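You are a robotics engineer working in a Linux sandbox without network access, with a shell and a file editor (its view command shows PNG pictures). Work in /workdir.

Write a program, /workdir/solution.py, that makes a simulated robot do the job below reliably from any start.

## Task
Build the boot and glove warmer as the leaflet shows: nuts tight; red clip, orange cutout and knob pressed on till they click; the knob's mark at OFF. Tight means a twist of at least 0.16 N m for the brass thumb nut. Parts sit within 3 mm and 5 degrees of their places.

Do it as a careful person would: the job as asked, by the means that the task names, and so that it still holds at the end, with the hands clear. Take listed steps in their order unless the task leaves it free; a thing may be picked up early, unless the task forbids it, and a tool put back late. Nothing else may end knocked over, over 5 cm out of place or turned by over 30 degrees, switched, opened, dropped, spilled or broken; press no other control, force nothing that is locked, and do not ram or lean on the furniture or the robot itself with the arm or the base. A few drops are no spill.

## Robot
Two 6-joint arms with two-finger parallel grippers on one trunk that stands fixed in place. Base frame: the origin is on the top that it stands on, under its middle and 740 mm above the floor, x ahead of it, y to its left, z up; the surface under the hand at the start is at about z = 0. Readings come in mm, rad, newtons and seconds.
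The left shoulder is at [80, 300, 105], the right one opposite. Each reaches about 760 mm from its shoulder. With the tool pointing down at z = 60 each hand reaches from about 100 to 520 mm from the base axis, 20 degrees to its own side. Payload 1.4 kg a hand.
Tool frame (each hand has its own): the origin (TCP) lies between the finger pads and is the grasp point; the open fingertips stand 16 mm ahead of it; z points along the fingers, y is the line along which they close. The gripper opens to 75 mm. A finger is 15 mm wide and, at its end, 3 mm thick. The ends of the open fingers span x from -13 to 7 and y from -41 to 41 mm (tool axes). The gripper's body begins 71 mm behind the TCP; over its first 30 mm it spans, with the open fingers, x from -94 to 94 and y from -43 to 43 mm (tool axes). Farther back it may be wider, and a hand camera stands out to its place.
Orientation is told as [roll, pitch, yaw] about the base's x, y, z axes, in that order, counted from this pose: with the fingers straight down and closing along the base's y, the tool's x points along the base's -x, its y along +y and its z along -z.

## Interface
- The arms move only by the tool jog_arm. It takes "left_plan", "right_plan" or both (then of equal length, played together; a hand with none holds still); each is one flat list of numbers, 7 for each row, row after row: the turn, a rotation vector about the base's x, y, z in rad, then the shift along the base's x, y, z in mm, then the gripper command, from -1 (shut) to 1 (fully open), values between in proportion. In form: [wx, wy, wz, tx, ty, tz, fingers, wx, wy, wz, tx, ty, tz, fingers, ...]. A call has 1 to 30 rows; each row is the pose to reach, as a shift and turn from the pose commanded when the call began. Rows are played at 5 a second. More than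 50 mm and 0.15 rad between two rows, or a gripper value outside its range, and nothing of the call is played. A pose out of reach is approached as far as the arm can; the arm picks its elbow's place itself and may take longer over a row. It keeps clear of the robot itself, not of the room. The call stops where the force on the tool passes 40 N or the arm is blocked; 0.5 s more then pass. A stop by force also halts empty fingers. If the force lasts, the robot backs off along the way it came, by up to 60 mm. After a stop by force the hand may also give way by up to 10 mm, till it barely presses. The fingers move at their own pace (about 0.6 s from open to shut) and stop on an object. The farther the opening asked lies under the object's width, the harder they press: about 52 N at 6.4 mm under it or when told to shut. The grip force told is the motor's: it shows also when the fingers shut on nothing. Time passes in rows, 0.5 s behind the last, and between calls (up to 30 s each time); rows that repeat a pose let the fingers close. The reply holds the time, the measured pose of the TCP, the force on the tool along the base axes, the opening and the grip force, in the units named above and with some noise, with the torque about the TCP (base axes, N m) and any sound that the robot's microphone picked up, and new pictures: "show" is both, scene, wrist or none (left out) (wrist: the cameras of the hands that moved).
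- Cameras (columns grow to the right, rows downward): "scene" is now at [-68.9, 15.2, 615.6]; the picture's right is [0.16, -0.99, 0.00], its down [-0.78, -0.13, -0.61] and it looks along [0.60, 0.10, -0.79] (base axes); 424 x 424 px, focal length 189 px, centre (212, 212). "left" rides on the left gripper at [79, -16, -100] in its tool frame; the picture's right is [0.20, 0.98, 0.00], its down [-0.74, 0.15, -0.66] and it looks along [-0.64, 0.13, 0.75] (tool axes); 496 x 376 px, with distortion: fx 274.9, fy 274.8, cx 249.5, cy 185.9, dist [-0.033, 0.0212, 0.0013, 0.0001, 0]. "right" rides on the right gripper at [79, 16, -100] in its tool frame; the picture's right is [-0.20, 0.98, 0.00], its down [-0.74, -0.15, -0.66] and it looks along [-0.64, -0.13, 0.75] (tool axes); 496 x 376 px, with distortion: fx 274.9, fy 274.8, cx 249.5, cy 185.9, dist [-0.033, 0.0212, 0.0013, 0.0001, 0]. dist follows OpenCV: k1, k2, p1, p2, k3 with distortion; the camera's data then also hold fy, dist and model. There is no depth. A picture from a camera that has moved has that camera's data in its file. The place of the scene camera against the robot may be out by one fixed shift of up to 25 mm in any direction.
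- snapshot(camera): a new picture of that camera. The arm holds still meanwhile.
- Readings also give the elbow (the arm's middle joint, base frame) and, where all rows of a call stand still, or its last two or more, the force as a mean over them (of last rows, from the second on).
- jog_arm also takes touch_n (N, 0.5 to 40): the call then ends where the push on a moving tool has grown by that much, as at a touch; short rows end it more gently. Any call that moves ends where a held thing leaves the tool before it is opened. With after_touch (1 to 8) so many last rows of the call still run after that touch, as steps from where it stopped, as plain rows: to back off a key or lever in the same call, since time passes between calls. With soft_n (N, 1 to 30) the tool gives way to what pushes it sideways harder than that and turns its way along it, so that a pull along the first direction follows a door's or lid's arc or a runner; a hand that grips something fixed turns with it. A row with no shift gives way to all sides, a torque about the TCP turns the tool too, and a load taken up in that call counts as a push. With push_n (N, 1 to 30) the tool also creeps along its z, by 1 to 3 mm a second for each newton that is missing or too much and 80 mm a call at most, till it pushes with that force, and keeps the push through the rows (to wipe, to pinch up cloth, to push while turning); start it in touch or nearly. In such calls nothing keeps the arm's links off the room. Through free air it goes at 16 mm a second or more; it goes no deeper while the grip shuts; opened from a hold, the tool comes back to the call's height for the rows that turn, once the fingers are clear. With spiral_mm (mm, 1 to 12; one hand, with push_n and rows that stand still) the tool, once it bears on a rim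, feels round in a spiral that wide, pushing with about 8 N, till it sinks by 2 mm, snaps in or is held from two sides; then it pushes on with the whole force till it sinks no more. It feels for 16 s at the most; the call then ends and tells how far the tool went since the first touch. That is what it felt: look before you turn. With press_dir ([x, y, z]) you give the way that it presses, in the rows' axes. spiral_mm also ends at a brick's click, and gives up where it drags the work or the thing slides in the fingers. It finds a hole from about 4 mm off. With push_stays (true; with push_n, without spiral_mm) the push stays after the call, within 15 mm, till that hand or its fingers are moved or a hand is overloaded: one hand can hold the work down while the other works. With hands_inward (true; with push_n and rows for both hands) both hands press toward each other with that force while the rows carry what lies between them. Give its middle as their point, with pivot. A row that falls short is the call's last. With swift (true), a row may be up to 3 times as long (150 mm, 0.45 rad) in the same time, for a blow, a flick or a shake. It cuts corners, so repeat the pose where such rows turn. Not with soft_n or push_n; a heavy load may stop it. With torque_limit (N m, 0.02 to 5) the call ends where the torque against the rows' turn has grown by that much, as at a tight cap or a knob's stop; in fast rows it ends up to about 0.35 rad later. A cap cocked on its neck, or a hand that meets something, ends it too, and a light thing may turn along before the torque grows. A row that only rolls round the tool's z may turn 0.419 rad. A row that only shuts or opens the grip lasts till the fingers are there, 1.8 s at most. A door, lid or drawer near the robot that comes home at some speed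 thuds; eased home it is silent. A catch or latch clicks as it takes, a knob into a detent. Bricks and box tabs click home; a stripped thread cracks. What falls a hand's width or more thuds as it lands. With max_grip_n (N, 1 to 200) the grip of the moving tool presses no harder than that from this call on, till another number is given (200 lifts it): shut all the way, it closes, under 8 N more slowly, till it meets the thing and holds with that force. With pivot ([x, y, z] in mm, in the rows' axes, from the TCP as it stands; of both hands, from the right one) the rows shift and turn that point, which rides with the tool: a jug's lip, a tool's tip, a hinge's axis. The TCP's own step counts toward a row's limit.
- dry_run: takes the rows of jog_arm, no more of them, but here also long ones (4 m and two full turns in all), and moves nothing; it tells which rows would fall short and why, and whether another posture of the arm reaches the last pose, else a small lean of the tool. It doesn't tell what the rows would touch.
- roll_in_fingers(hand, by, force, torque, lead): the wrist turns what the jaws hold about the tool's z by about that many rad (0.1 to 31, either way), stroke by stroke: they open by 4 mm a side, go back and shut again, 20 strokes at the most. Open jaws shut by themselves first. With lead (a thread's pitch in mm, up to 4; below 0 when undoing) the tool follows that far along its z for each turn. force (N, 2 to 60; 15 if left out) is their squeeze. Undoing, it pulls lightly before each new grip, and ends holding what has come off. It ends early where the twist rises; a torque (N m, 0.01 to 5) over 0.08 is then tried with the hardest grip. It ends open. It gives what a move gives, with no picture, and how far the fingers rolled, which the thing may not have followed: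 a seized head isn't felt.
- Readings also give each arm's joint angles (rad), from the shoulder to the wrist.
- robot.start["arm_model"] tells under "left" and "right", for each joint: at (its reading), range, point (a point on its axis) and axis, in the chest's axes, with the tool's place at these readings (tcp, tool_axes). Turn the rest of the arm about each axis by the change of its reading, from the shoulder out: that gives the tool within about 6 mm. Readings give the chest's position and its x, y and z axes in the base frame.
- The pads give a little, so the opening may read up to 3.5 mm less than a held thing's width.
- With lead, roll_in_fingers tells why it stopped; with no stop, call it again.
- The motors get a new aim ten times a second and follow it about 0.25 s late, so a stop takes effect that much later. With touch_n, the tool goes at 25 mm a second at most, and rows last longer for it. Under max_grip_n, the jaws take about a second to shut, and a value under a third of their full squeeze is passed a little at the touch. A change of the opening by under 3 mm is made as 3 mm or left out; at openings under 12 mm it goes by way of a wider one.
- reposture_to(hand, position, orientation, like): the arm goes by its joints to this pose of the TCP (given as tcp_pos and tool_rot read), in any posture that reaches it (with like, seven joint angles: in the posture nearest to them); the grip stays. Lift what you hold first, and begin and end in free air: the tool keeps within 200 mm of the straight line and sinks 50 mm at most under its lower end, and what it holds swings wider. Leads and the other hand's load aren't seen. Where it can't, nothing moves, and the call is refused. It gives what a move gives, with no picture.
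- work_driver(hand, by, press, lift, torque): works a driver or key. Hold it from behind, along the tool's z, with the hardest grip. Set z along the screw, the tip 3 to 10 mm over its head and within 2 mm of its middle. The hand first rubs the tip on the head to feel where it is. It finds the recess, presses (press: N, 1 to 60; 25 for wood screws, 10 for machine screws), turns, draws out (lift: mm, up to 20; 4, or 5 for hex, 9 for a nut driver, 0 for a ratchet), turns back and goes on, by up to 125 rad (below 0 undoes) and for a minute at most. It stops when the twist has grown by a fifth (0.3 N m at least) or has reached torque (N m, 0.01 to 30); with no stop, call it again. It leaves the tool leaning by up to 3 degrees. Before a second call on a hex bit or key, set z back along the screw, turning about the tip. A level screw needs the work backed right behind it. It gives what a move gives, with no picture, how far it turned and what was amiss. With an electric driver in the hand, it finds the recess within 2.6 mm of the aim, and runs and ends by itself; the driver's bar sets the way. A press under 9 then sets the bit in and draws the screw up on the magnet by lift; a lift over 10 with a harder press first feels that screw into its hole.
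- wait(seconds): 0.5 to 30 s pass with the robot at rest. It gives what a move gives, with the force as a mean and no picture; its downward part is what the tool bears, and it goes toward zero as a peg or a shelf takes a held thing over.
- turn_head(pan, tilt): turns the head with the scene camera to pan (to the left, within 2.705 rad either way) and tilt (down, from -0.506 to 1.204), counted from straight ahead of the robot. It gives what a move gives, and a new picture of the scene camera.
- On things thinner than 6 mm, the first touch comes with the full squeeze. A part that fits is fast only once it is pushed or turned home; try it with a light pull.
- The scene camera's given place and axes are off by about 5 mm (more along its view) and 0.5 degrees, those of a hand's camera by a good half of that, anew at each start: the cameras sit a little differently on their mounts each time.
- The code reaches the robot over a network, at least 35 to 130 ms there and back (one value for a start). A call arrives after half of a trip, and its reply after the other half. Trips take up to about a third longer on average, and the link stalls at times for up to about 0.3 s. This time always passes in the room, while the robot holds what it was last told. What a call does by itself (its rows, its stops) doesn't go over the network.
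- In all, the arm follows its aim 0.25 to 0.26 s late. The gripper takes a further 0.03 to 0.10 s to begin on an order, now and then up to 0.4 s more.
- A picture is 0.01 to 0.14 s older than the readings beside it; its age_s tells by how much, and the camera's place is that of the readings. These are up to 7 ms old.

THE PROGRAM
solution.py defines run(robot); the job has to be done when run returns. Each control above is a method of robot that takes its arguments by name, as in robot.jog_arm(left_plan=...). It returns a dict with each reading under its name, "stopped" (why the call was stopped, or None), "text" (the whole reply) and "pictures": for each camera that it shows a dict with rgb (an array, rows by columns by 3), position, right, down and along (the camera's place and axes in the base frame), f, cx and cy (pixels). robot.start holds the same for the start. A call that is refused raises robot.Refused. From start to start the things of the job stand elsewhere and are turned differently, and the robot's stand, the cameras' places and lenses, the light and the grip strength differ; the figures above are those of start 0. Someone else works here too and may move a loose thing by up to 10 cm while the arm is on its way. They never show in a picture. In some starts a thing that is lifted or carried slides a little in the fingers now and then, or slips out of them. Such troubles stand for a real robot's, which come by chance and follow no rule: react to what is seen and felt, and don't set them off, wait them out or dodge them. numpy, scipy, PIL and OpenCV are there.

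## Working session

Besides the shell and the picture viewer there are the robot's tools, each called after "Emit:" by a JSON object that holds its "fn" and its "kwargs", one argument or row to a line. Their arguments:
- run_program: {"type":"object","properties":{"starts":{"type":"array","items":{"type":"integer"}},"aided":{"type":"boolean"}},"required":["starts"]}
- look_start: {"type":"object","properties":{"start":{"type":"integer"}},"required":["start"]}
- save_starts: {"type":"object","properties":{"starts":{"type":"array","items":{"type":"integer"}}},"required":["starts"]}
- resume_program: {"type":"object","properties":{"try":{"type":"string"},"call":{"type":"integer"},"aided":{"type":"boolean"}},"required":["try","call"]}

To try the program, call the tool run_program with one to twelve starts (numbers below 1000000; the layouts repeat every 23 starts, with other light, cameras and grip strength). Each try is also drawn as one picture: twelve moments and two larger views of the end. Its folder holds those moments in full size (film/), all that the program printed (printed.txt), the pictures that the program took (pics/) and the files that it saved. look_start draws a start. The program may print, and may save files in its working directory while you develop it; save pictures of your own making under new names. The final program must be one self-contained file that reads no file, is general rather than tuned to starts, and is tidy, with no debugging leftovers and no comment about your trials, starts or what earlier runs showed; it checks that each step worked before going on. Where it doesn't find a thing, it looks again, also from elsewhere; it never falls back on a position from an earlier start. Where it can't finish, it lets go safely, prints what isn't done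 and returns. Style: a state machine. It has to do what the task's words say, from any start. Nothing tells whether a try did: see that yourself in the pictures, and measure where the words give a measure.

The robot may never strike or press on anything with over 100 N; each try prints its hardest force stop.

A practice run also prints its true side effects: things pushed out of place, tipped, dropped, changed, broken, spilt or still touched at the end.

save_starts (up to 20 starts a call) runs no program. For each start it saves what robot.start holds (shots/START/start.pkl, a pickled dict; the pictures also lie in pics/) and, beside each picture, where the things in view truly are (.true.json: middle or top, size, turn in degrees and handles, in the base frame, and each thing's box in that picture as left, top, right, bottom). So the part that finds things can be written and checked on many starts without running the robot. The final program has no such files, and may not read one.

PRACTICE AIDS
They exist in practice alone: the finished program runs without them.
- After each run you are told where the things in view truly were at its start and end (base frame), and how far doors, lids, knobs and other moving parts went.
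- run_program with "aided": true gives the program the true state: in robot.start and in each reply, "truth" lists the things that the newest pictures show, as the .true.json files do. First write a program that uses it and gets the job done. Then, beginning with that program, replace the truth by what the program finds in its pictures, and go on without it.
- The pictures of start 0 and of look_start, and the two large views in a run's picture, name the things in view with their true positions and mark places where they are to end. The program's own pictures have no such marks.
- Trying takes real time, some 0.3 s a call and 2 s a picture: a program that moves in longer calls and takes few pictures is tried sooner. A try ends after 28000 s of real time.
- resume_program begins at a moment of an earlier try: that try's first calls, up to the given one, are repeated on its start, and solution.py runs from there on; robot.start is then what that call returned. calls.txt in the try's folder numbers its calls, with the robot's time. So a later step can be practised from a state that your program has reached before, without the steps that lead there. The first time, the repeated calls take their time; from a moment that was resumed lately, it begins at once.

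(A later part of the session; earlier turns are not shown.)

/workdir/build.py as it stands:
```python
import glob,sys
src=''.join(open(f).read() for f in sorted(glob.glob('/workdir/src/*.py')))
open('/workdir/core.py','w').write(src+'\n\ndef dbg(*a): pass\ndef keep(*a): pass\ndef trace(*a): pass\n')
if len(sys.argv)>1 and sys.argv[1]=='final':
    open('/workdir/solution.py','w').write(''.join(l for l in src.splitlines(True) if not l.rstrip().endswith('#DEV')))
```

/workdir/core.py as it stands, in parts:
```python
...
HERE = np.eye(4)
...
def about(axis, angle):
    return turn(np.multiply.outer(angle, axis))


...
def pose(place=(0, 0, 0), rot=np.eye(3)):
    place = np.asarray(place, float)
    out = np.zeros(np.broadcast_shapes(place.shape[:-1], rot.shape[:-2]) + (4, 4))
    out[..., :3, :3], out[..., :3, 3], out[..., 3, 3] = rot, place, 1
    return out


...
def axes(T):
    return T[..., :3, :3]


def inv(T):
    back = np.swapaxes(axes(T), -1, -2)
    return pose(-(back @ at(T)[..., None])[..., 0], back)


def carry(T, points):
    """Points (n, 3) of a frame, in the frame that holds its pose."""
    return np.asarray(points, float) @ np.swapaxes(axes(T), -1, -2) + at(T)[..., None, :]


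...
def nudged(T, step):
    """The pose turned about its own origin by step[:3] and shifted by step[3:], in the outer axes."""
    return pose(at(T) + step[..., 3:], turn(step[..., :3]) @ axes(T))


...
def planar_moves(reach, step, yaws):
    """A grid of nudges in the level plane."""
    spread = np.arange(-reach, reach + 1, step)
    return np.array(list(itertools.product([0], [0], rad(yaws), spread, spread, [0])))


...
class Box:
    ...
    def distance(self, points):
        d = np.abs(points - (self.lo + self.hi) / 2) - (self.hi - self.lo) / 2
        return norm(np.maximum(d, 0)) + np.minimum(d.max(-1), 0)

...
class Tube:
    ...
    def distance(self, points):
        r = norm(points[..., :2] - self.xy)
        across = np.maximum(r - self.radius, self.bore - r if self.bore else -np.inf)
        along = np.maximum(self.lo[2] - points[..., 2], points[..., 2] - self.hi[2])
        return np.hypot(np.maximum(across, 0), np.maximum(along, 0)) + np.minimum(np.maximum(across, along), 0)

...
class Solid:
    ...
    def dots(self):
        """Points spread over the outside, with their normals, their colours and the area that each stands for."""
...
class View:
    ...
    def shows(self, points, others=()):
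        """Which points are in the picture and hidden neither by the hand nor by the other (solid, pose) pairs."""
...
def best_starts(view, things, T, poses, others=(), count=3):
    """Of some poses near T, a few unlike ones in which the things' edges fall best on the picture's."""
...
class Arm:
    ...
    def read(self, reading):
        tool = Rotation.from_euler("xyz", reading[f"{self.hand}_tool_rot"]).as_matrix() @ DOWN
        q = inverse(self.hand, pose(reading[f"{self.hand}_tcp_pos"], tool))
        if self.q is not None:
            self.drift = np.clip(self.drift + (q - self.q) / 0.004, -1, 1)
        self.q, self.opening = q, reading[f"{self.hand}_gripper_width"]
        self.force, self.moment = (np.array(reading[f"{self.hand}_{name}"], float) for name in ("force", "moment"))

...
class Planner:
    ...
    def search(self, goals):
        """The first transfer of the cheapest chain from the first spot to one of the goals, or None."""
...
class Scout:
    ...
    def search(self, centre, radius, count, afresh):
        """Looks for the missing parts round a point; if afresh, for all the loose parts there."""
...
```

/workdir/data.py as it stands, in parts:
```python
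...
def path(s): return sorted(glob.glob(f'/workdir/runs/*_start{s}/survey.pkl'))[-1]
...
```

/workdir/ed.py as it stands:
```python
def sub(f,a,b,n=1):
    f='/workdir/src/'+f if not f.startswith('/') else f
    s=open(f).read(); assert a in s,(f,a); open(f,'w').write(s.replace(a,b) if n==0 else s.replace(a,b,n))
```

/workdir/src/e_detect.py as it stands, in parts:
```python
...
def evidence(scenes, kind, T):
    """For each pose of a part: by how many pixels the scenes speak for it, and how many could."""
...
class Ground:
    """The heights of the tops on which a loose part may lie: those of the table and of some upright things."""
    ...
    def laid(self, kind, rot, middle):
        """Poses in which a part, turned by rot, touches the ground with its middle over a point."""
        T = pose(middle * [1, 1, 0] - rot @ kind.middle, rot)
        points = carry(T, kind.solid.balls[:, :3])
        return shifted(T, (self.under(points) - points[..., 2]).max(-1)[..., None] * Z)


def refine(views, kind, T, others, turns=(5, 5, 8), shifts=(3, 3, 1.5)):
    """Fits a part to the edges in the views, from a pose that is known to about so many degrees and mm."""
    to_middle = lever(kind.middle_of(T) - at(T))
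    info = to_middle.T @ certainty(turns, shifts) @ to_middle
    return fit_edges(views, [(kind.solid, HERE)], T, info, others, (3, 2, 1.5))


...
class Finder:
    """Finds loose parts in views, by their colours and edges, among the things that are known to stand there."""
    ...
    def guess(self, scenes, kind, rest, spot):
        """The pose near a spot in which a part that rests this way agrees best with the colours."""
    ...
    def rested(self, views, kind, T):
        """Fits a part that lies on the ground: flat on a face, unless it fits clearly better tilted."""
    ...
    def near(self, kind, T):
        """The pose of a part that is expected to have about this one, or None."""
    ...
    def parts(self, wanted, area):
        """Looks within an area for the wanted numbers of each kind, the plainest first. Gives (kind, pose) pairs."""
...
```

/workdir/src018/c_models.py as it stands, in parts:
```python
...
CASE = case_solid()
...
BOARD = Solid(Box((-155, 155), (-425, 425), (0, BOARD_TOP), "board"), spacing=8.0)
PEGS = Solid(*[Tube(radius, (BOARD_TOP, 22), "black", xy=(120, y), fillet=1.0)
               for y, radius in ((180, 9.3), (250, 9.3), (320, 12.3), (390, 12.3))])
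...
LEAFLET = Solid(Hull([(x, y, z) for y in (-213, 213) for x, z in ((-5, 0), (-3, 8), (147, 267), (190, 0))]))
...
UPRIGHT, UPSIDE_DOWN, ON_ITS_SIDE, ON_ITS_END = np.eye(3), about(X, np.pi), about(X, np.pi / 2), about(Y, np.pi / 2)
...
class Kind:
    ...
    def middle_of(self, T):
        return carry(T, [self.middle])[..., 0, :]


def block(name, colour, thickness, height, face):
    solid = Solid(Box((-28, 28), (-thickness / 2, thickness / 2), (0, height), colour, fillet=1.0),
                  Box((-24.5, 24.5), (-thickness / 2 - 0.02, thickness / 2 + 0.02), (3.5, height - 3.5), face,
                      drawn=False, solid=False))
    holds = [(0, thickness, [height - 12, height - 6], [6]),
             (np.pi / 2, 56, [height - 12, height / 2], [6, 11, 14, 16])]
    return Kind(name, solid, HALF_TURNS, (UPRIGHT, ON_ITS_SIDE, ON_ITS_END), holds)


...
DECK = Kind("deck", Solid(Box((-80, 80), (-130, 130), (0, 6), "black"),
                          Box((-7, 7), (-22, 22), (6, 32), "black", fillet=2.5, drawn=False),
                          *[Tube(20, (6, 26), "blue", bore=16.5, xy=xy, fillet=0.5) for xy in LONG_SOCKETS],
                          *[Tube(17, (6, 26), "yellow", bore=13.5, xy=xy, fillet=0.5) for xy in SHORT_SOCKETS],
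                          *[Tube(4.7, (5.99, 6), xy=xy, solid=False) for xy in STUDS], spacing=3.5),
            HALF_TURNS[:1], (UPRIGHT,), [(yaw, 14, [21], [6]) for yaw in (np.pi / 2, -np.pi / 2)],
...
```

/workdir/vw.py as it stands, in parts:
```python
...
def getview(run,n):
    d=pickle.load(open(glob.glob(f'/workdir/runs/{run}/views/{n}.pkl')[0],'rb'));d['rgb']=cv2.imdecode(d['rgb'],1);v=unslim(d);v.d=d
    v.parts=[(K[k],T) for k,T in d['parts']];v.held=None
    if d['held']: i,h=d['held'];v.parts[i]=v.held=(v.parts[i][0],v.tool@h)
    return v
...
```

```bash
cd /workdir && cat > /tmp/e.py <<'EOF'
import sys;sys.path.insert(0,'/workdir')
from ed import sub
sub('c_models.py','''def block(name, colour, thickness, height, face):
''','''def block(name, colour, thickness, height, face):
''')
EOF
python3 build.py; cat > n1.py <<'EOF'
"""dev: gathers the candidates of near() on logged views, with right and wrong expectations"""
from vw import *
import re,time
def cases(pat):
    for f in sorted(glob.glob(f'runs/{pat}/log.txt')):
        L=open(f).read().splitlines();run=f.split('/')[1]
        for i,l in enumerate(L):
            if ' near [' in l:
                n=int(re.search(r'view (\d+)',L[i-1]).group(1));g=np.array(l.split('] [')[-1].strip(']').split(),float)
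                after=' '.join(L[i+1:i+6]);yield run,n,g,'Setback' in after
def target(v):
    p=carry(v.tool,[[0,0,48]])[0]
    return min(range(len(v.parts)),key=lambda i:v.parts[i][0].solid.distance(carry(inv(v.parts[i][1]),[p]))[0])
def setup(v):
    i=target(v);kind,T=v.parts[i];case=v.d.get('case',HERE)
    things=[(CASE,case),(BOARD,HERE),(PEGS,HERE),(LEAFLET,v.d['leaflet'])]+[(k.solid,P) for j,(k,P) in enumerate(v.parts) if j!=i]
    return kind,T,things,Ground([(BOARD,HERE),(CASE,case)])
def cands(F,kind,T,others=None):
    views=[F.scenes[0].view]
    poses=nudged(T@pose(kind.middle),planar_moves(9,1,[-8,-4,0,4,8]))@pose(-kind.middle)
    starts=[T,*best_starts(views[0],[(kind.solid,HERE)],T,poses,F.things,2)]
    fits=[refine(views,kind,s,F.things,(1,1,3),(2,2,.5)) for s in starts];ne=len(fits)
    fits+=[F.rested(views,kind,F.guess(F.scenes,kind,r,kind.middle_of(T)).T) for r in kind.rests]
    tot,pos=evidence(F.scenes,kind,np.array([f.T for f in fits]))
    return [(k<ne,f.support,f.even,f.count,tot[k],pos[k],f.T) for k,f in enumerate(fits)]
if __name__=='__main__':
    half=int(sys.argv[1]);out=[];rng=np.random.default_rng(half)
    for k,(run,n,g,bad) in enumerate(cases('01[78]_*')):
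        if k%2!=half: continue
        v=getview(run,n);kind,T,things,G=setup(v);F=Finder([v],things,G,rng)
        rec=dict(run=run,n=n,kind=kind.name,T=T,g=g,bad=bad,shown=v.shows(carry(T,kind.solid.dots[0]),things).mean(),tests={})
        rec['tests']['own']=(T,cands(F,kind,T))
        if not bad and kind is not DECK:
            m=kind.middle_of(T);d=about(Z,rng.uniform(0,6.3))@X*rng.uniform(10,45)
            W=G.laid(kind,about(Z,rng.uniform(0,6.3))@axes(T),m+d);rec['tests']['moved']=(W,cands(F,kind,W))
            if UPSIDE_DOWN is kind.rests[-1]:
                W=G.laid(kind,axes(T)@UPSIDE_DOWN,m);rec['tests']['flip']=(W,cands(F,kind,W))
        out.append(rec)
    pickle.dump(out,open(f'/tmp/n1_{half}.pkl','wb'))
EOF
time (python3 n1.py 0 & python3 n1.py 1; wait)
```

```text
real	1m58.634s
user	3m52.542s
sys	0m1.633s
```

```bash
cd /workdir && ls && wc -l src/*.py && cat build.py ed.py wrap.py
```

```text
__pycache__
all3.sh
build.py
c1.py
c2.py
c3.py
c4.py
c5.py
c6.py
cams5.pkl
ck
cols.pkl
core.py
d1.py
d2.py
d3.py
d4.py
d5.py
d6.py
data.py
dev.py
dg.py
e1.py
e2.py
e3.py
e4.py
e5.py
ed.py
errfit.py
f1.py
fake.py
fitgeo.py
geo.py
harness.py
i1.py
i2.py
i3.py
i4.py
i5.py
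k1.py
k2.py
k3.py
k4.py
k5.py
k6.py
k7.py
k8.py
kin.py
kin0.py
mk.py
mont.py
n1.py
old.py
ortho.py
p1.py
p2.py
p3.py
p4.py
pics
runs
s1.py
s2.py
s3.py
sb.py
sfm.py
shots
solution.py
src
src015
src018
st.py
start0
t1.py
t2.py
t3.py
t4.py
t5.py
t6.py
t7.py
tab.py
u1.py
v
v6.pkl
vw.py
wrap.py
   178 src/a_head.py
    47 src/a_hue.py
   233 src/b_solid.py
   239 src/c_models.py
   325 src/d_view.py
   327 src/e_detect.py
   216 src/f_bench.py
   197 src/g_plan.py
   198 src/h_rig.py
   409 src/j_hands.py
   277 src/k_job.py
  2646 total
import glob,sys
src=''.join(open(f).read() for f in sorted(glob.glob('/workdir/src/*.py')))
open('/workdir/core.py','w').write(src+'\n\ndef dbg(*a): pass\ndef keep(*a): pass\ndef trace(*a): pass\n')
if len(sys.argv)>1 and sys.argv[1]=='final':
    open('/workdir/solution.py','w').write(''.join(l for l in src.splitlines(True) if not l.rstrip().endswith('#DEV')))
def sub(f,a,b,n=1):
    f='/workdir/src/'+f if not f.startswith('/') else f
    s=open(f).read(); assert a in s,(f,a); open(f,'w').write(s.replace(a,b) if n==0 else s.replace(a,b,n))
import sys,os
os.environ['OPENBLAS_NUM_THREADS']='1'
sys.path.insert(0,'/workdir')
from harness import *
def run(robot):
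    job,state=session(robot,skip=True)
    drive(job,state)
```

```bash
cd /workdir && cat src/a_head.py src/a_hue.py src/b_solid.py
```

```text
"""Builds the boot and glove warmer with two arms.

Units are mm, rad, N and s. A pose is a 4 x 4 matrix; most helpers also take stacks of them.
"""
import itertools
from collections import Counter
from contextlib import suppress
from dataclasses import dataclass
from functools import cache, cached_property, lru_cache

import cv2
import numpy as np
from scipy.sparse.csgraph import dijkstra
from scipy.spatial import ConvexHull
from scipy.spatial.transform import Rotation

X, Y, Z = np.eye(3)
HERE = np.eye(4)
rad = np.radians


# ---------------------------------------------------------------- poses

def norm(v):
    return np.linalg.norm(v, axis=-1)


def unit(v):
    return v / np.maximum(norm(v), 1e-9)[..., None]


def turn(rotvec):
    """Rotation matrices of rotation vectors."""
    rotvec = np.array(rotvec, float)
    return Rotation.from_rotvec(rotvec.reshape(-1, 3)).as_matrix().reshape(rotvec.shape + (3,))


def about(axis, angle):
    return turn(np.multiply.outer(angle, axis))


def rotvec_of(rot):
    return Rotation.from_matrix(np.array(rot).reshape(-1, 3, 3)).as_rotvec().reshape(rot.shape[:-1])


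def pose(place=(0, 0, 0), rot=np.eye(3)):
    place = np.asarray(place, float)
    out = np.zeros(np.broadcast_shapes(place.shape[:-1], rot.shape[:-2]) + (4, 4))
    out[..., :3, :3], out[..., :3, 3], out[..., 3, 3] = rot, place, 1
    return out


def at(T):
    return T[..., :3, 3]


def axes(T):
    return T[..., :3, :3]


def inv(T):
    back = np.swapaxes(axes(T), -1, -2)
    return pose(-(back @ at(T)[..., None])[..., 0], back)


def carry(T, points):
    """Points (n, 3) of a frame, in the frame that holds its pose."""
    return np.asarray(points, float) @ np.swapaxes(axes(T), -1, -2) + at(T)[..., None, :]


def shifted(T, shift):
    return pose(at(T) + shift, axes(T))


def nudged(T, step):
    """The pose turned about its own origin by step[:3] and shifted by step[3:], in the outer axes."""
    return pose(at(T) + step[..., 3:], turn(step[..., :3]) @ axes(T))


def gap(A, B):
    """The step that nudges A into B."""
    return np.concatenate([rotvec_of(axes(B) @ np.swapaxes(axes(A), -1, -2)), at(B) - at(A)], -1)


def planar_moves(reach, step, yaws):
    """A grid of nudges in the level plane."""
    spread = np.arange(-reach, reach + 1, step)
    return np.array(list(itertools.product([0], [0], rad(yaws), spread, spread, [0])))


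def aligning(a, b):
    """The smallest rotation that takes direction a to direction b."""
    axis = np.cross(a, b + 1e-7 * np.roll(a, 1) + 1e-7 * X)
    return about(unit(axis), np.arctan2(norm(axis), a @ b))


def heading(v):
    return np.arctan2(v[..., 1], v[..., 0])


def wrap(angle):
    return (angle + np.pi) % (2 * np.pi) - np.pi


# ---------------------------------------------------------------- arm kinematics

HANDS = ("left", "right")
SIDE = {"left": 1, "right": -1}
DOWN = np.diag([-1.0, 1.0, -1.0])
SHOULDER = np.array([20.0, 0, 105])
UPPER_ARM = np.array([0, 0, 264.0])
FOREARM = np.array([245.0, 0, 60])
WRIST = np.array([0, 0, -74.0])
HAND = np.array([-44.0, 0, -166.3])
JOINT_MIN = np.array([-2.5, -1.45, 0.34, -1.53, -1.45, -2.04])
JOINT_MAX = np.array([2.5, 2.0, 2.95, 1.53, 1.45, 2.04])


def base_of(hand):
    return np.array([60.0, 300 * SIDE[hand], 0])


def linkage(hand, q):
    """Tool pose, a point on each joint's axis and the axes. Joints count alike on both arms."""
    q = np.asarray(q, float)
    swing = about(Z, q[..., 0])
    upper = swing @ about(Y, q[..., 1])
    fore = upper @ about(Y, q[..., 2] - np.pi / 2)
    wrist = fore @ about(Y, q[..., 3] - np.pi / 2)
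    yawed = wrist @ about(X, q[..., 4])
    rolled = yawed @ about(Z, q[..., 5])
    root = np.broadcast_to(base_of(hand), q.shape[:-1] + (3,))
    shoulder = root + swing @ SHOULDER
    elbow = shoulder + upper @ UPPER_ARM
    bend = elbow + fore @ FOREARM
    centre = bend + wrist @ WRIST
    points = np.stack([root, shoulder, elbow, bend, centre, centre], -2)
    dirs = np.stack([swing @ Z, swing @ Y, swing @ Y, swing @ Y, wrist @ X, yawed @ Z], -2)
    return pose(centre + rolled @ HAND, rolled @ DOWN), points, dirs


def forward(hand, q):
    return linkage(hand, q)[0]


def jacobian(hand, q, point=None):
    """Turn and shift of a point that rides on the tool (default: the TCP), for each joint."""
    tool, points, dirs = linkage(hand, q)
    point = at(tool) if point is None else point
    return np.swapaxes(np.concatenate([dirs, np.cross(dirs, point[..., None, :] - points)], -1), -1, -2)


def inverse(hand, T):
    """Joint angles for tool poses; the elbow's angle is 0 where a pose is out of reach."""
    rolled = axes(T) @ DOWN
    centre = at(T) - rolled @ HAND - base_of(hand)
    swing = heading(centre)
    rest = about(Z, -swing) @ rolled
    pitch = np.arctan2(rest[..., 0, 2], rest[..., 2, 2])
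    out = norm(centre[..., :2]) - WRIST[2] * np.sin(pitch) - SHOULDER[0]
    up = centre[..., 2] - WRIST[2] * np.cos(pitch) - SHOULDER[2]
    a, b = norm(UPPER_ARM), norm(FOREARM)
    cosine = (out ** 2 + up ** 2 - a * a - b * b) / (2 * a * b)
    bent = np.arccos(np.clip(cosine, -1, 1))
    shoulder = np.arctan2(out, up) - np.arctan2(b * np.sin(bent), a + b * np.cos(bent))
    elbow = bent + np.arctan2(FOREARM[2], FOREARM[0])
    return np.stack([swing, shoulder, np.where(cosine < 1, elbow, 0), wrap(pitch + np.pi - shoulder - elbow),
                     -np.arcsin(np.clip(rest[..., 1, 2], -1, 1)), np.arctan2(rest[..., 1, 0], rest[..., 1, 1])], -1)


def weight_torque(hand, q):
    """The torque (N m) that the arm's own weight puts on each joint."""
    tool, points, dirs = linkage(hand, q)
    middles = (points[..., 1:4, :] + points[..., 2:5, :]) / 2
    masses = np.concatenate([middles, carry(tool, [[-44, 0, -131], [-25, 0, -85]])], -2)
    weights = np.array([1.47, 0.98, 0.47, 0.4, 0.75]) * 9.81e-3 * (np.arange(1, 6) >= np.arange(6)[:, None])
    levers = np.einsum("jm,...mk->...jk", weights, masses) - weights.sum(1)[:, None] * points
    return (np.cross(levers, -Z) * dirs).sum(-1)


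# ---------------------------------------------------------------- colours

# Each colour, lit and shaded: mean and spread of its brightness, redness and warmth (logs, against the table's wood).
PAINTS = {
    "wood": [(0, 0, 0, 0.1, 0.03, 0.035), (-0.3, 0.03, 0.02, 0.15, 0.04, 0.05)],
    "board": [(-0.61, 0.2, -0.05, 0.13, 0.035, 0.035), (-0.95, 0.2, -0.04, 0.2, 0.05, 0.06)],
    "white": [(0.2, -0.1, -0.16, 0.15, 0.03, 0.03), (-0.25, -0.06, -0.14, 0.25, 0.04, 0.04)],
    "black": [(-0.75, -0.16, -0.25, 0.18, 0.07, 0.06), (-1.4, -0.02, -0.15, 0.28, 0.12, 0.09)],
    "blue": [(-0.45, -0.55, -0.7, 0.2, 0.14, 0.09), (-1.1, -0.55, -0.72, 0.3, 0.17, 0.13)],
    "yellow": [(-0.3, 0.07, 0.9, 0.18, 0.04, 0.25), (-0.85, 0.13, 1.1, 0.25, 0.06, 0.3)],
    "orange": [(-0.22, 0.38, 0.4, 0.15, 0.06, 0.15), (-0.75, 0.55, 0.75, 0.25, 0.08, 0.2)],
    "red": [(-0.5, 0.65, -0.2, 0.2, 0.18, 0.07), (-1.3, 0.95, -0.12, 0.3, 0.25, 0.1)],
    "green": [(-0.35, -0.6, 0.27, 0.15, 0.15, 0.08), (-0.85, -0.48, 0.33, 0.25, 0.2, 0.14)],
    "copper": [(-0.4, 0.19, 0.07, 0.13, 0.05, 0.04), (-1.1, 0.34, 0.23, 0.2, 0.06, 0.09),
               (-0.3, 0.13, -0.04, 0.1, 0.025, 0.03)],
    "brass": [(-0.36, -0.05, 0.28, 0.28, 0.1, 0.08), (-1.1, 0.26, 0.55, 0.35, 0.12, 0.22)]}
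COLOURS = [*PAINTS, "silver", "any"]
TONES = np.array([[1 / 3, 1, 0], [1 / 3, -1, 1], [1 / 3, 0, -1]], np.float32)
WOOD_TONE = np.array([5.2, 0.09, 0.16])


def agreement():
    """How much a pixel speaks for a surface: by the colours of the surface, the pixel and what lies behind.

    A pixel that what lies behind explains just as well is left out (NaN).
    """
    index = COLOURS.index
    table = np.eye(len(COLOURS)) * 1.3 - 0.3
    table[index("any")] = 0.6
    table[:, :2] = -1
    for surface, pixels, worth in (
            ("white", ["black"], 0), ("black", ["white", "board"], -0.2), ("copper", ["board", "wood"], -0.4),
            ("brass", ["copper", "yellow"], 0.4), ("yellow", ["brass"], 0.4), ("green", ["brass", "white"], 0.3),
            ("blue", ["black"], 0), ("silver", COLOURS, -0.05), ("silver", ["orange"], -1),
            ("silver", ["white", "black", "copper", "blue"], 0.8)):
        table[index(surface), [index(pixel) for pixel in pixels]] = worth
    table = np.repeat(table[..., None], len(COLOURS), 2)
    for behind in range(2, len(COLOURS)):
        explained = (table[behind, :, 0] >= 0) & (np.arange(len(COLOURS)) >= 2)
        table[:, explained, behind] = np.nan
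    table[:, :, index("any")] = np.nan
    return table


AGREEMENT = agreement()


# ---------------------------------------------------------------- solid models

class Box:
    """A box along the axes of its solid, with rounded edges."""
    flat_sided = True

    def __init__(self, xs, ys, zs, colour="any", fillet=0.0, drawn=True, solid=True):
        self.lo, self.hi = np.sort(np.array([xs, ys, zs], float)).T
        self.colour, self.fillet, self.drawn, self.solid = colour, fillet, drawn, solid

    def distance(self, points):
        d = np.abs(points - (self.lo + self.hi) / 2) - (self.hi - self.lo) / 2
        return norm(np.maximum(d, 0)) + np.minimum(d.max(-1), 0)

    def entry(self, start, ray, inset=0.0):
        """How far along its ray each start enters the box; infinite where it misses."""
        inset = np.minimum(inset, (self.hi - self.lo) / 2)
        a, b = (self.lo + inset - start) / ray, (self.hi - inset - start) / ray
        near = np.maximum(np.minimum(a, b).max(-1), 0)
        return np.where(near < np.maximum(a, b).min(-1), near, np.inf)

    def rims(self, spacing):
        """Points on the edges, with the normals of the two faces that meet there."""
        size = self.hi - self.lo
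        for k in np.flatnonzero(size > 4):
            count = max(1, int((size[k] - 3) / spacing))
            along = self.lo[k] + 1.5 + (size[k] - 3) * (np.arange(count) + 0.5) / count
            i, j = (k + 1) % 3, (k + 2) % 3
            for u, v in itertools.product((-1, 1), repeat=2):
                points = np.tile(np.where(u * np.eye(3)[i] + v * np.eye(3)[j] > 0, self.hi, self.lo), (count, 1))
                points[:, k] = along
                yield points, u * np.eye(3)[i], v * np.eye(3)[j], self.fillet

    def flanks(self, eye, spacing):
        return ()

    def skin(self, spacing):
        """Points spread over the faces, their normals and the area of each."""
        size = self.hi - self.lo
        for k, side in itertools.product(range(3), (0, 1)):
            counts = np.where(np.arange(3) == k, 1, np.ceil(size / spacing)).astype(int)
            shares = (np.indices(counts).reshape(3, -1).T + 0.5) / counts
            shares[:, k] = side
            yield self.lo + shares * size, (2 * side - 1) * np.eye(3)[k], size.prod() / size[k] / len(shares)


class Tube:
    """An upright cylinder, hollow if it has a bore. Its top may be rounded more than its foot."""
    flat_sided = False

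    def __init__(self, radius, zs, colour="any", bore=0.0, xy=(0, 0), fillet=0.0, dome=None, drawn=True, solid=True):
        self.radius, self.bore, self.xy = radius, bore, np.array(xy, float)
        self.lo, self.hi = np.r_[self.xy - radius, zs[0]], np.r_[self.xy + radius, zs[1]]
        self.colour, self.fillet, self.drawn, self.solid = colour, fillet, drawn, solid
        self.dome = fillet if dome is None else dome

    def distance(self, points):
        r = norm(points[..., :2] - self.xy)
        across = np.maximum(r - self.radius, self.bore - r if self.bore else -np.inf)
        along = np.maximum(self.lo[2] - points[..., 2], points[..., 2] - self.hi[2])
        return np.hypot(np.maximum(across, 0), np.maximum(along, 0)) + np.minimum(np.maximum(across, along), 0)

    def entry(self, start, ray, inset=0.0):
        offset, flat = start[..., :2] - self.xy, ray[..., :2]
        square = (flat ** 2).sum(-1)
        nearest = -(offset * flat).sum(-1) / square

        def chord(radius):
            half = np.sqrt(np.maximum(nearest ** 2 - ((offset ** 2).sum(-1) - radius ** 2) / square, 0))
            return nearest - half, nearest + half

        top = self.hi[2] - inset - (0.75 * self.dome if self.dome > 3 else 0)
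        a, b = (self.lo[2] + inset - start[..., 2]) / ray[..., 2], (top - start[..., 2]) / ray[..., 2]
        first, last = chord(self.radius - inset)
        near, far = np.maximum(np.maximum(np.minimum(a, b), first), 0), np.minimum(np.maximum(a, b), last)
        if self.bore:
            first, last = chord(self.bore + inset)
            near = np.where((near >= first) & (near < last), last, near)
        return np.where(near < far, near, np.inf)

    def rims(self, spacing):
        for radius, outward in ((self.radius, 1), (self.bore, -1)):
            if radius:
                count = 4 * max(3, int(np.pi / 2 * radius / spacing))
                radial = about(Z, (np.arange(count) + 0.5) * 2 * np.pi / count) @ X
                for z, up in ((self.lo[2], -Z), (self.hi[2], Z)):
                    fillet = 0 if outward < 0 else self.dome if up[2] > 0 else self.fillet
                    yield np.r_[self.xy, z] + radius * radial, outward * radial, up, fillet

    def flanks(self, eye, spacing):
        """Points and normals on the two straight outlines, as seen from the eye."""
        toward = eye[:2] - self.xy
        low, high = self.lo[2] + self.fillet, self.hi[2] - self.dome
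        count = max(1, round((high - low) / spacing))
        for side in (-1, 1):
            normal = about(Z, heading(toward) + side * np.arccos(min(1, self.radius / norm(toward)))) @ X
            heights = low + (high - low) * (np.arange(count) + 0.5) / count
            yield np.r_[self.xy, 0] + self.radius * normal + np.outer(heights, Z), np.tile(normal, (count, 1))

    def skin(self, spacing):
        """Points spread over the outside, their normals and the area of each."""
        def spread(low, high):
            marks = np.linspace(low, high, int(np.ceil((high - low) / spacing)) + 1)
            return list(zip((marks[1:] + marks[:-1]) / 2, np.diff(marks)))

        dome = self.dome if self.dome > 3 else 0
        low, high = self.lo[2], self.hi[2]
        profile = [(self.radius, z, 1, 0, width) for z, width in spread(low, high - dome)]
        profile += [(r, low, 0, -1, width) for r, width in spread(self.bore, self.radius)]
        profile += [(r, high, 0, 1, width) for r, width in spread(self.bore, self.radius - dome)]
        for arc, width in spread(0, dome * np.pi / 2):
            out, up = np.cos(arc / dome), np.sin(arc / dome)
            profile.append((self.radius - dome * (1 - out), high - dome * (1 - up), out, up, width))
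        for r, z, out, up, width in profile:
            arcs, lengths = np.transpose(spread(0, 2 * np.pi * r))
            radial = about(Z, arcs / r) @ X
            yield np.r_[self.xy, z] + r * radial, out * radial + up * Z, width * lengths[0]


class Solid:
    """A rigid union of boxes and tubes. A piece that isn't solid is a marking or a hole on another."""

    def __init__(self, *pieces, spacing=2.5):
        self.pieces, self.spacing = pieces, spacing
        self.bulk = [piece for piece in pieces if piece.solid]
        self.lo = np.min([piece.lo for piece in pieces], 0)
        self.hi = np.max([piece.hi for piece in pieces], 0)
        self.corners = np.array(list(itertools.product(*zip(self.lo, self.hi))))

    def distance(self, points):
        return np.min([piece.distance(points) for piece in self.bulk], 0)

    def hides(self, points, eye, slack=0.1):
        """Which points the solid hides from the eye (both in its own frame)."""
        ray = eye - points + 1e-7
        return np.any([piece.entry(points, ray, slack + 0.45 * piece.fillet) < 1 for piece in self.bulk], 0)

    @cached_property
    def balls(self):
        """Rows of centre and radius along the solid's outside, to keep it clear of things."""
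        spacing = np.clip(norm(self.hi - self.lo) / 10, 6, 16)
        points = [points for piece in self.bulk for found in (piece.rims(spacing), piece.skin(1.5 * spacing))
                  for points, *_ in found]
        points = np.vstack(points)
        return np.c_[points, np.zeros(len(points))]

    @cached_property
    def dots(self):
        """Points spread over the outside, with their normals, their colours and the area that each stands for."""
        size = self.hi - self.lo
        spacing = min(np.sqrt(size @ np.roll(size, 1) / 90), 15)
        found = []
        for piece in self.bulk:
            own = np.vstack([np.c_[points, np.broadcast_to(normals, points.shape), np.full(len(points), area)]
                             for points, normals, area in piece.skin(spacing)])
            for other in self.bulk:
                own = own[(other.distance(own[:, :3] + 0.3 * own[:, 3:6]) > 0) | (other is piece)]
            found.append(own)
        found = np.vstack(found)
        colours = np.zeros(len(found), int)
        for piece in self.pieces:
            colours[piece.distance(found[:, :3]) < 0.01] = COLOURS.index(piece.colour)
        return found[:, :3], found[:, 3:6], colours, found[:, 6]

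    @cached_property
    def rims(self):
        rows = []
        for piece in self.pieces:
            for points, n1, n2, fillet in piece.rims(self.spacing) if piece.drawn else ():
                n1, n2 = np.broadcast_to(n1, points.shape), np.broadcast_to(n2, points.shape)
                around = points + 0.5 * np.array([n1 - n2, n2 - n1, n1 + n2])
                filled = np.zeros(around.shape[:2], bool)
                for other in self.bulk if piece.solid else ():
                    if other.colour == piece.colour:
                        filled |= other.distance(around) < 0
                flush = filled.sum(0) % 2 == 1
                rows.append(np.c_[points, n1, n2, np.tile((fillet, piece.flat_sided), (len(points), 1))][~flush])
        return np.vstack(rows)

    def edges(self, eye):
        """Points and tangents of the edges that show from the eye, and how far its rounding blurs each.

        A rounded edge that isn't on the outline shows where it meets a flat face.
        """
        points, n1, n2, fillet, flat = np.split(self.rims, [3, 6, 9, 10], 1)
        core = points - fillet * (n1 + n2)
        sight = unit(eye - core)
        a, b = (n1 * sight).sum(1, keepdims=True), (n2 * sight).sum(1, keepdims=True)
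        outline = a * b < 0
        normals = unit(np.where(outline, np.abs(b) * n1 + np.abs(a) * n2, flat * n1 + n2))
        tangents = np.where(outline & (fillet > 3), np.cross(normals, sight), np.cross(n1, n2))
        keep = (outline | (a > 0) & (fillet < 3))[:, 0]
        blurs = 0.6 * fillet * flat * ~outline
        found = [((core + fillet * normals)[keep], tangents[keep], normals[keep], blurs[keep])]
        for piece in self.bulk:
            for points, normals in piece.flanks(eye, self.spacing) if piece.drawn else ():
                found.append((points, np.tile(Z, (len(points), 1)), normals, np.zeros((len(points), 1))))
        points, tangents, normals, blurs = (np.vstack(column) for column in zip(*found))
        seen = ~self.hides(points + 0.05 * normals, eye)
        return points[seen], tangents[seen], blurs[seen]


class Hull:
    """The convex hull of some points. It only hides things and gets in their way."""
    colour, fillet, drawn, solid = "any", 0.0, False, True

    def __init__(self, points):
        self.points = np.array(points, float)
        self.lo, self.hi = self.points.min(0), self.points.max(0)
        self.planes = np.unique(ConvexHull(self.points).equations.round(6), axis=0)

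    def distance(self, points):
        return (points @ self.planes[:, :3].T + self.planes[:, 3]).max(-1)

    def entry(self, start, ray, inset=0.0):
        rate = ray @ self.planes[:, :3].T
        crossing = -(start @ self.planes[:, :3].T + self.planes[:, 3] + inset) / rate
        near = np.maximum(np.where(rate < 0, crossing, 0).max(-1), 0)
        return np.where(near < np.where(rate > 0, crossing, np.inf).min(-1), near, np.inf)


class Balls:
    """Balls that get in the way of things."""
    solid = True

    def __init__(self, centres, radii):
        self.centres, self.radii = centres, radii
        self.lo, self.hi = (centres - radii[:, None]).min(0), (centres + radii[:, None]).max(0)

    def distance(self, points):
        return (norm(points[..., None, :] - self.centres) - self.radii).min(-1)
```

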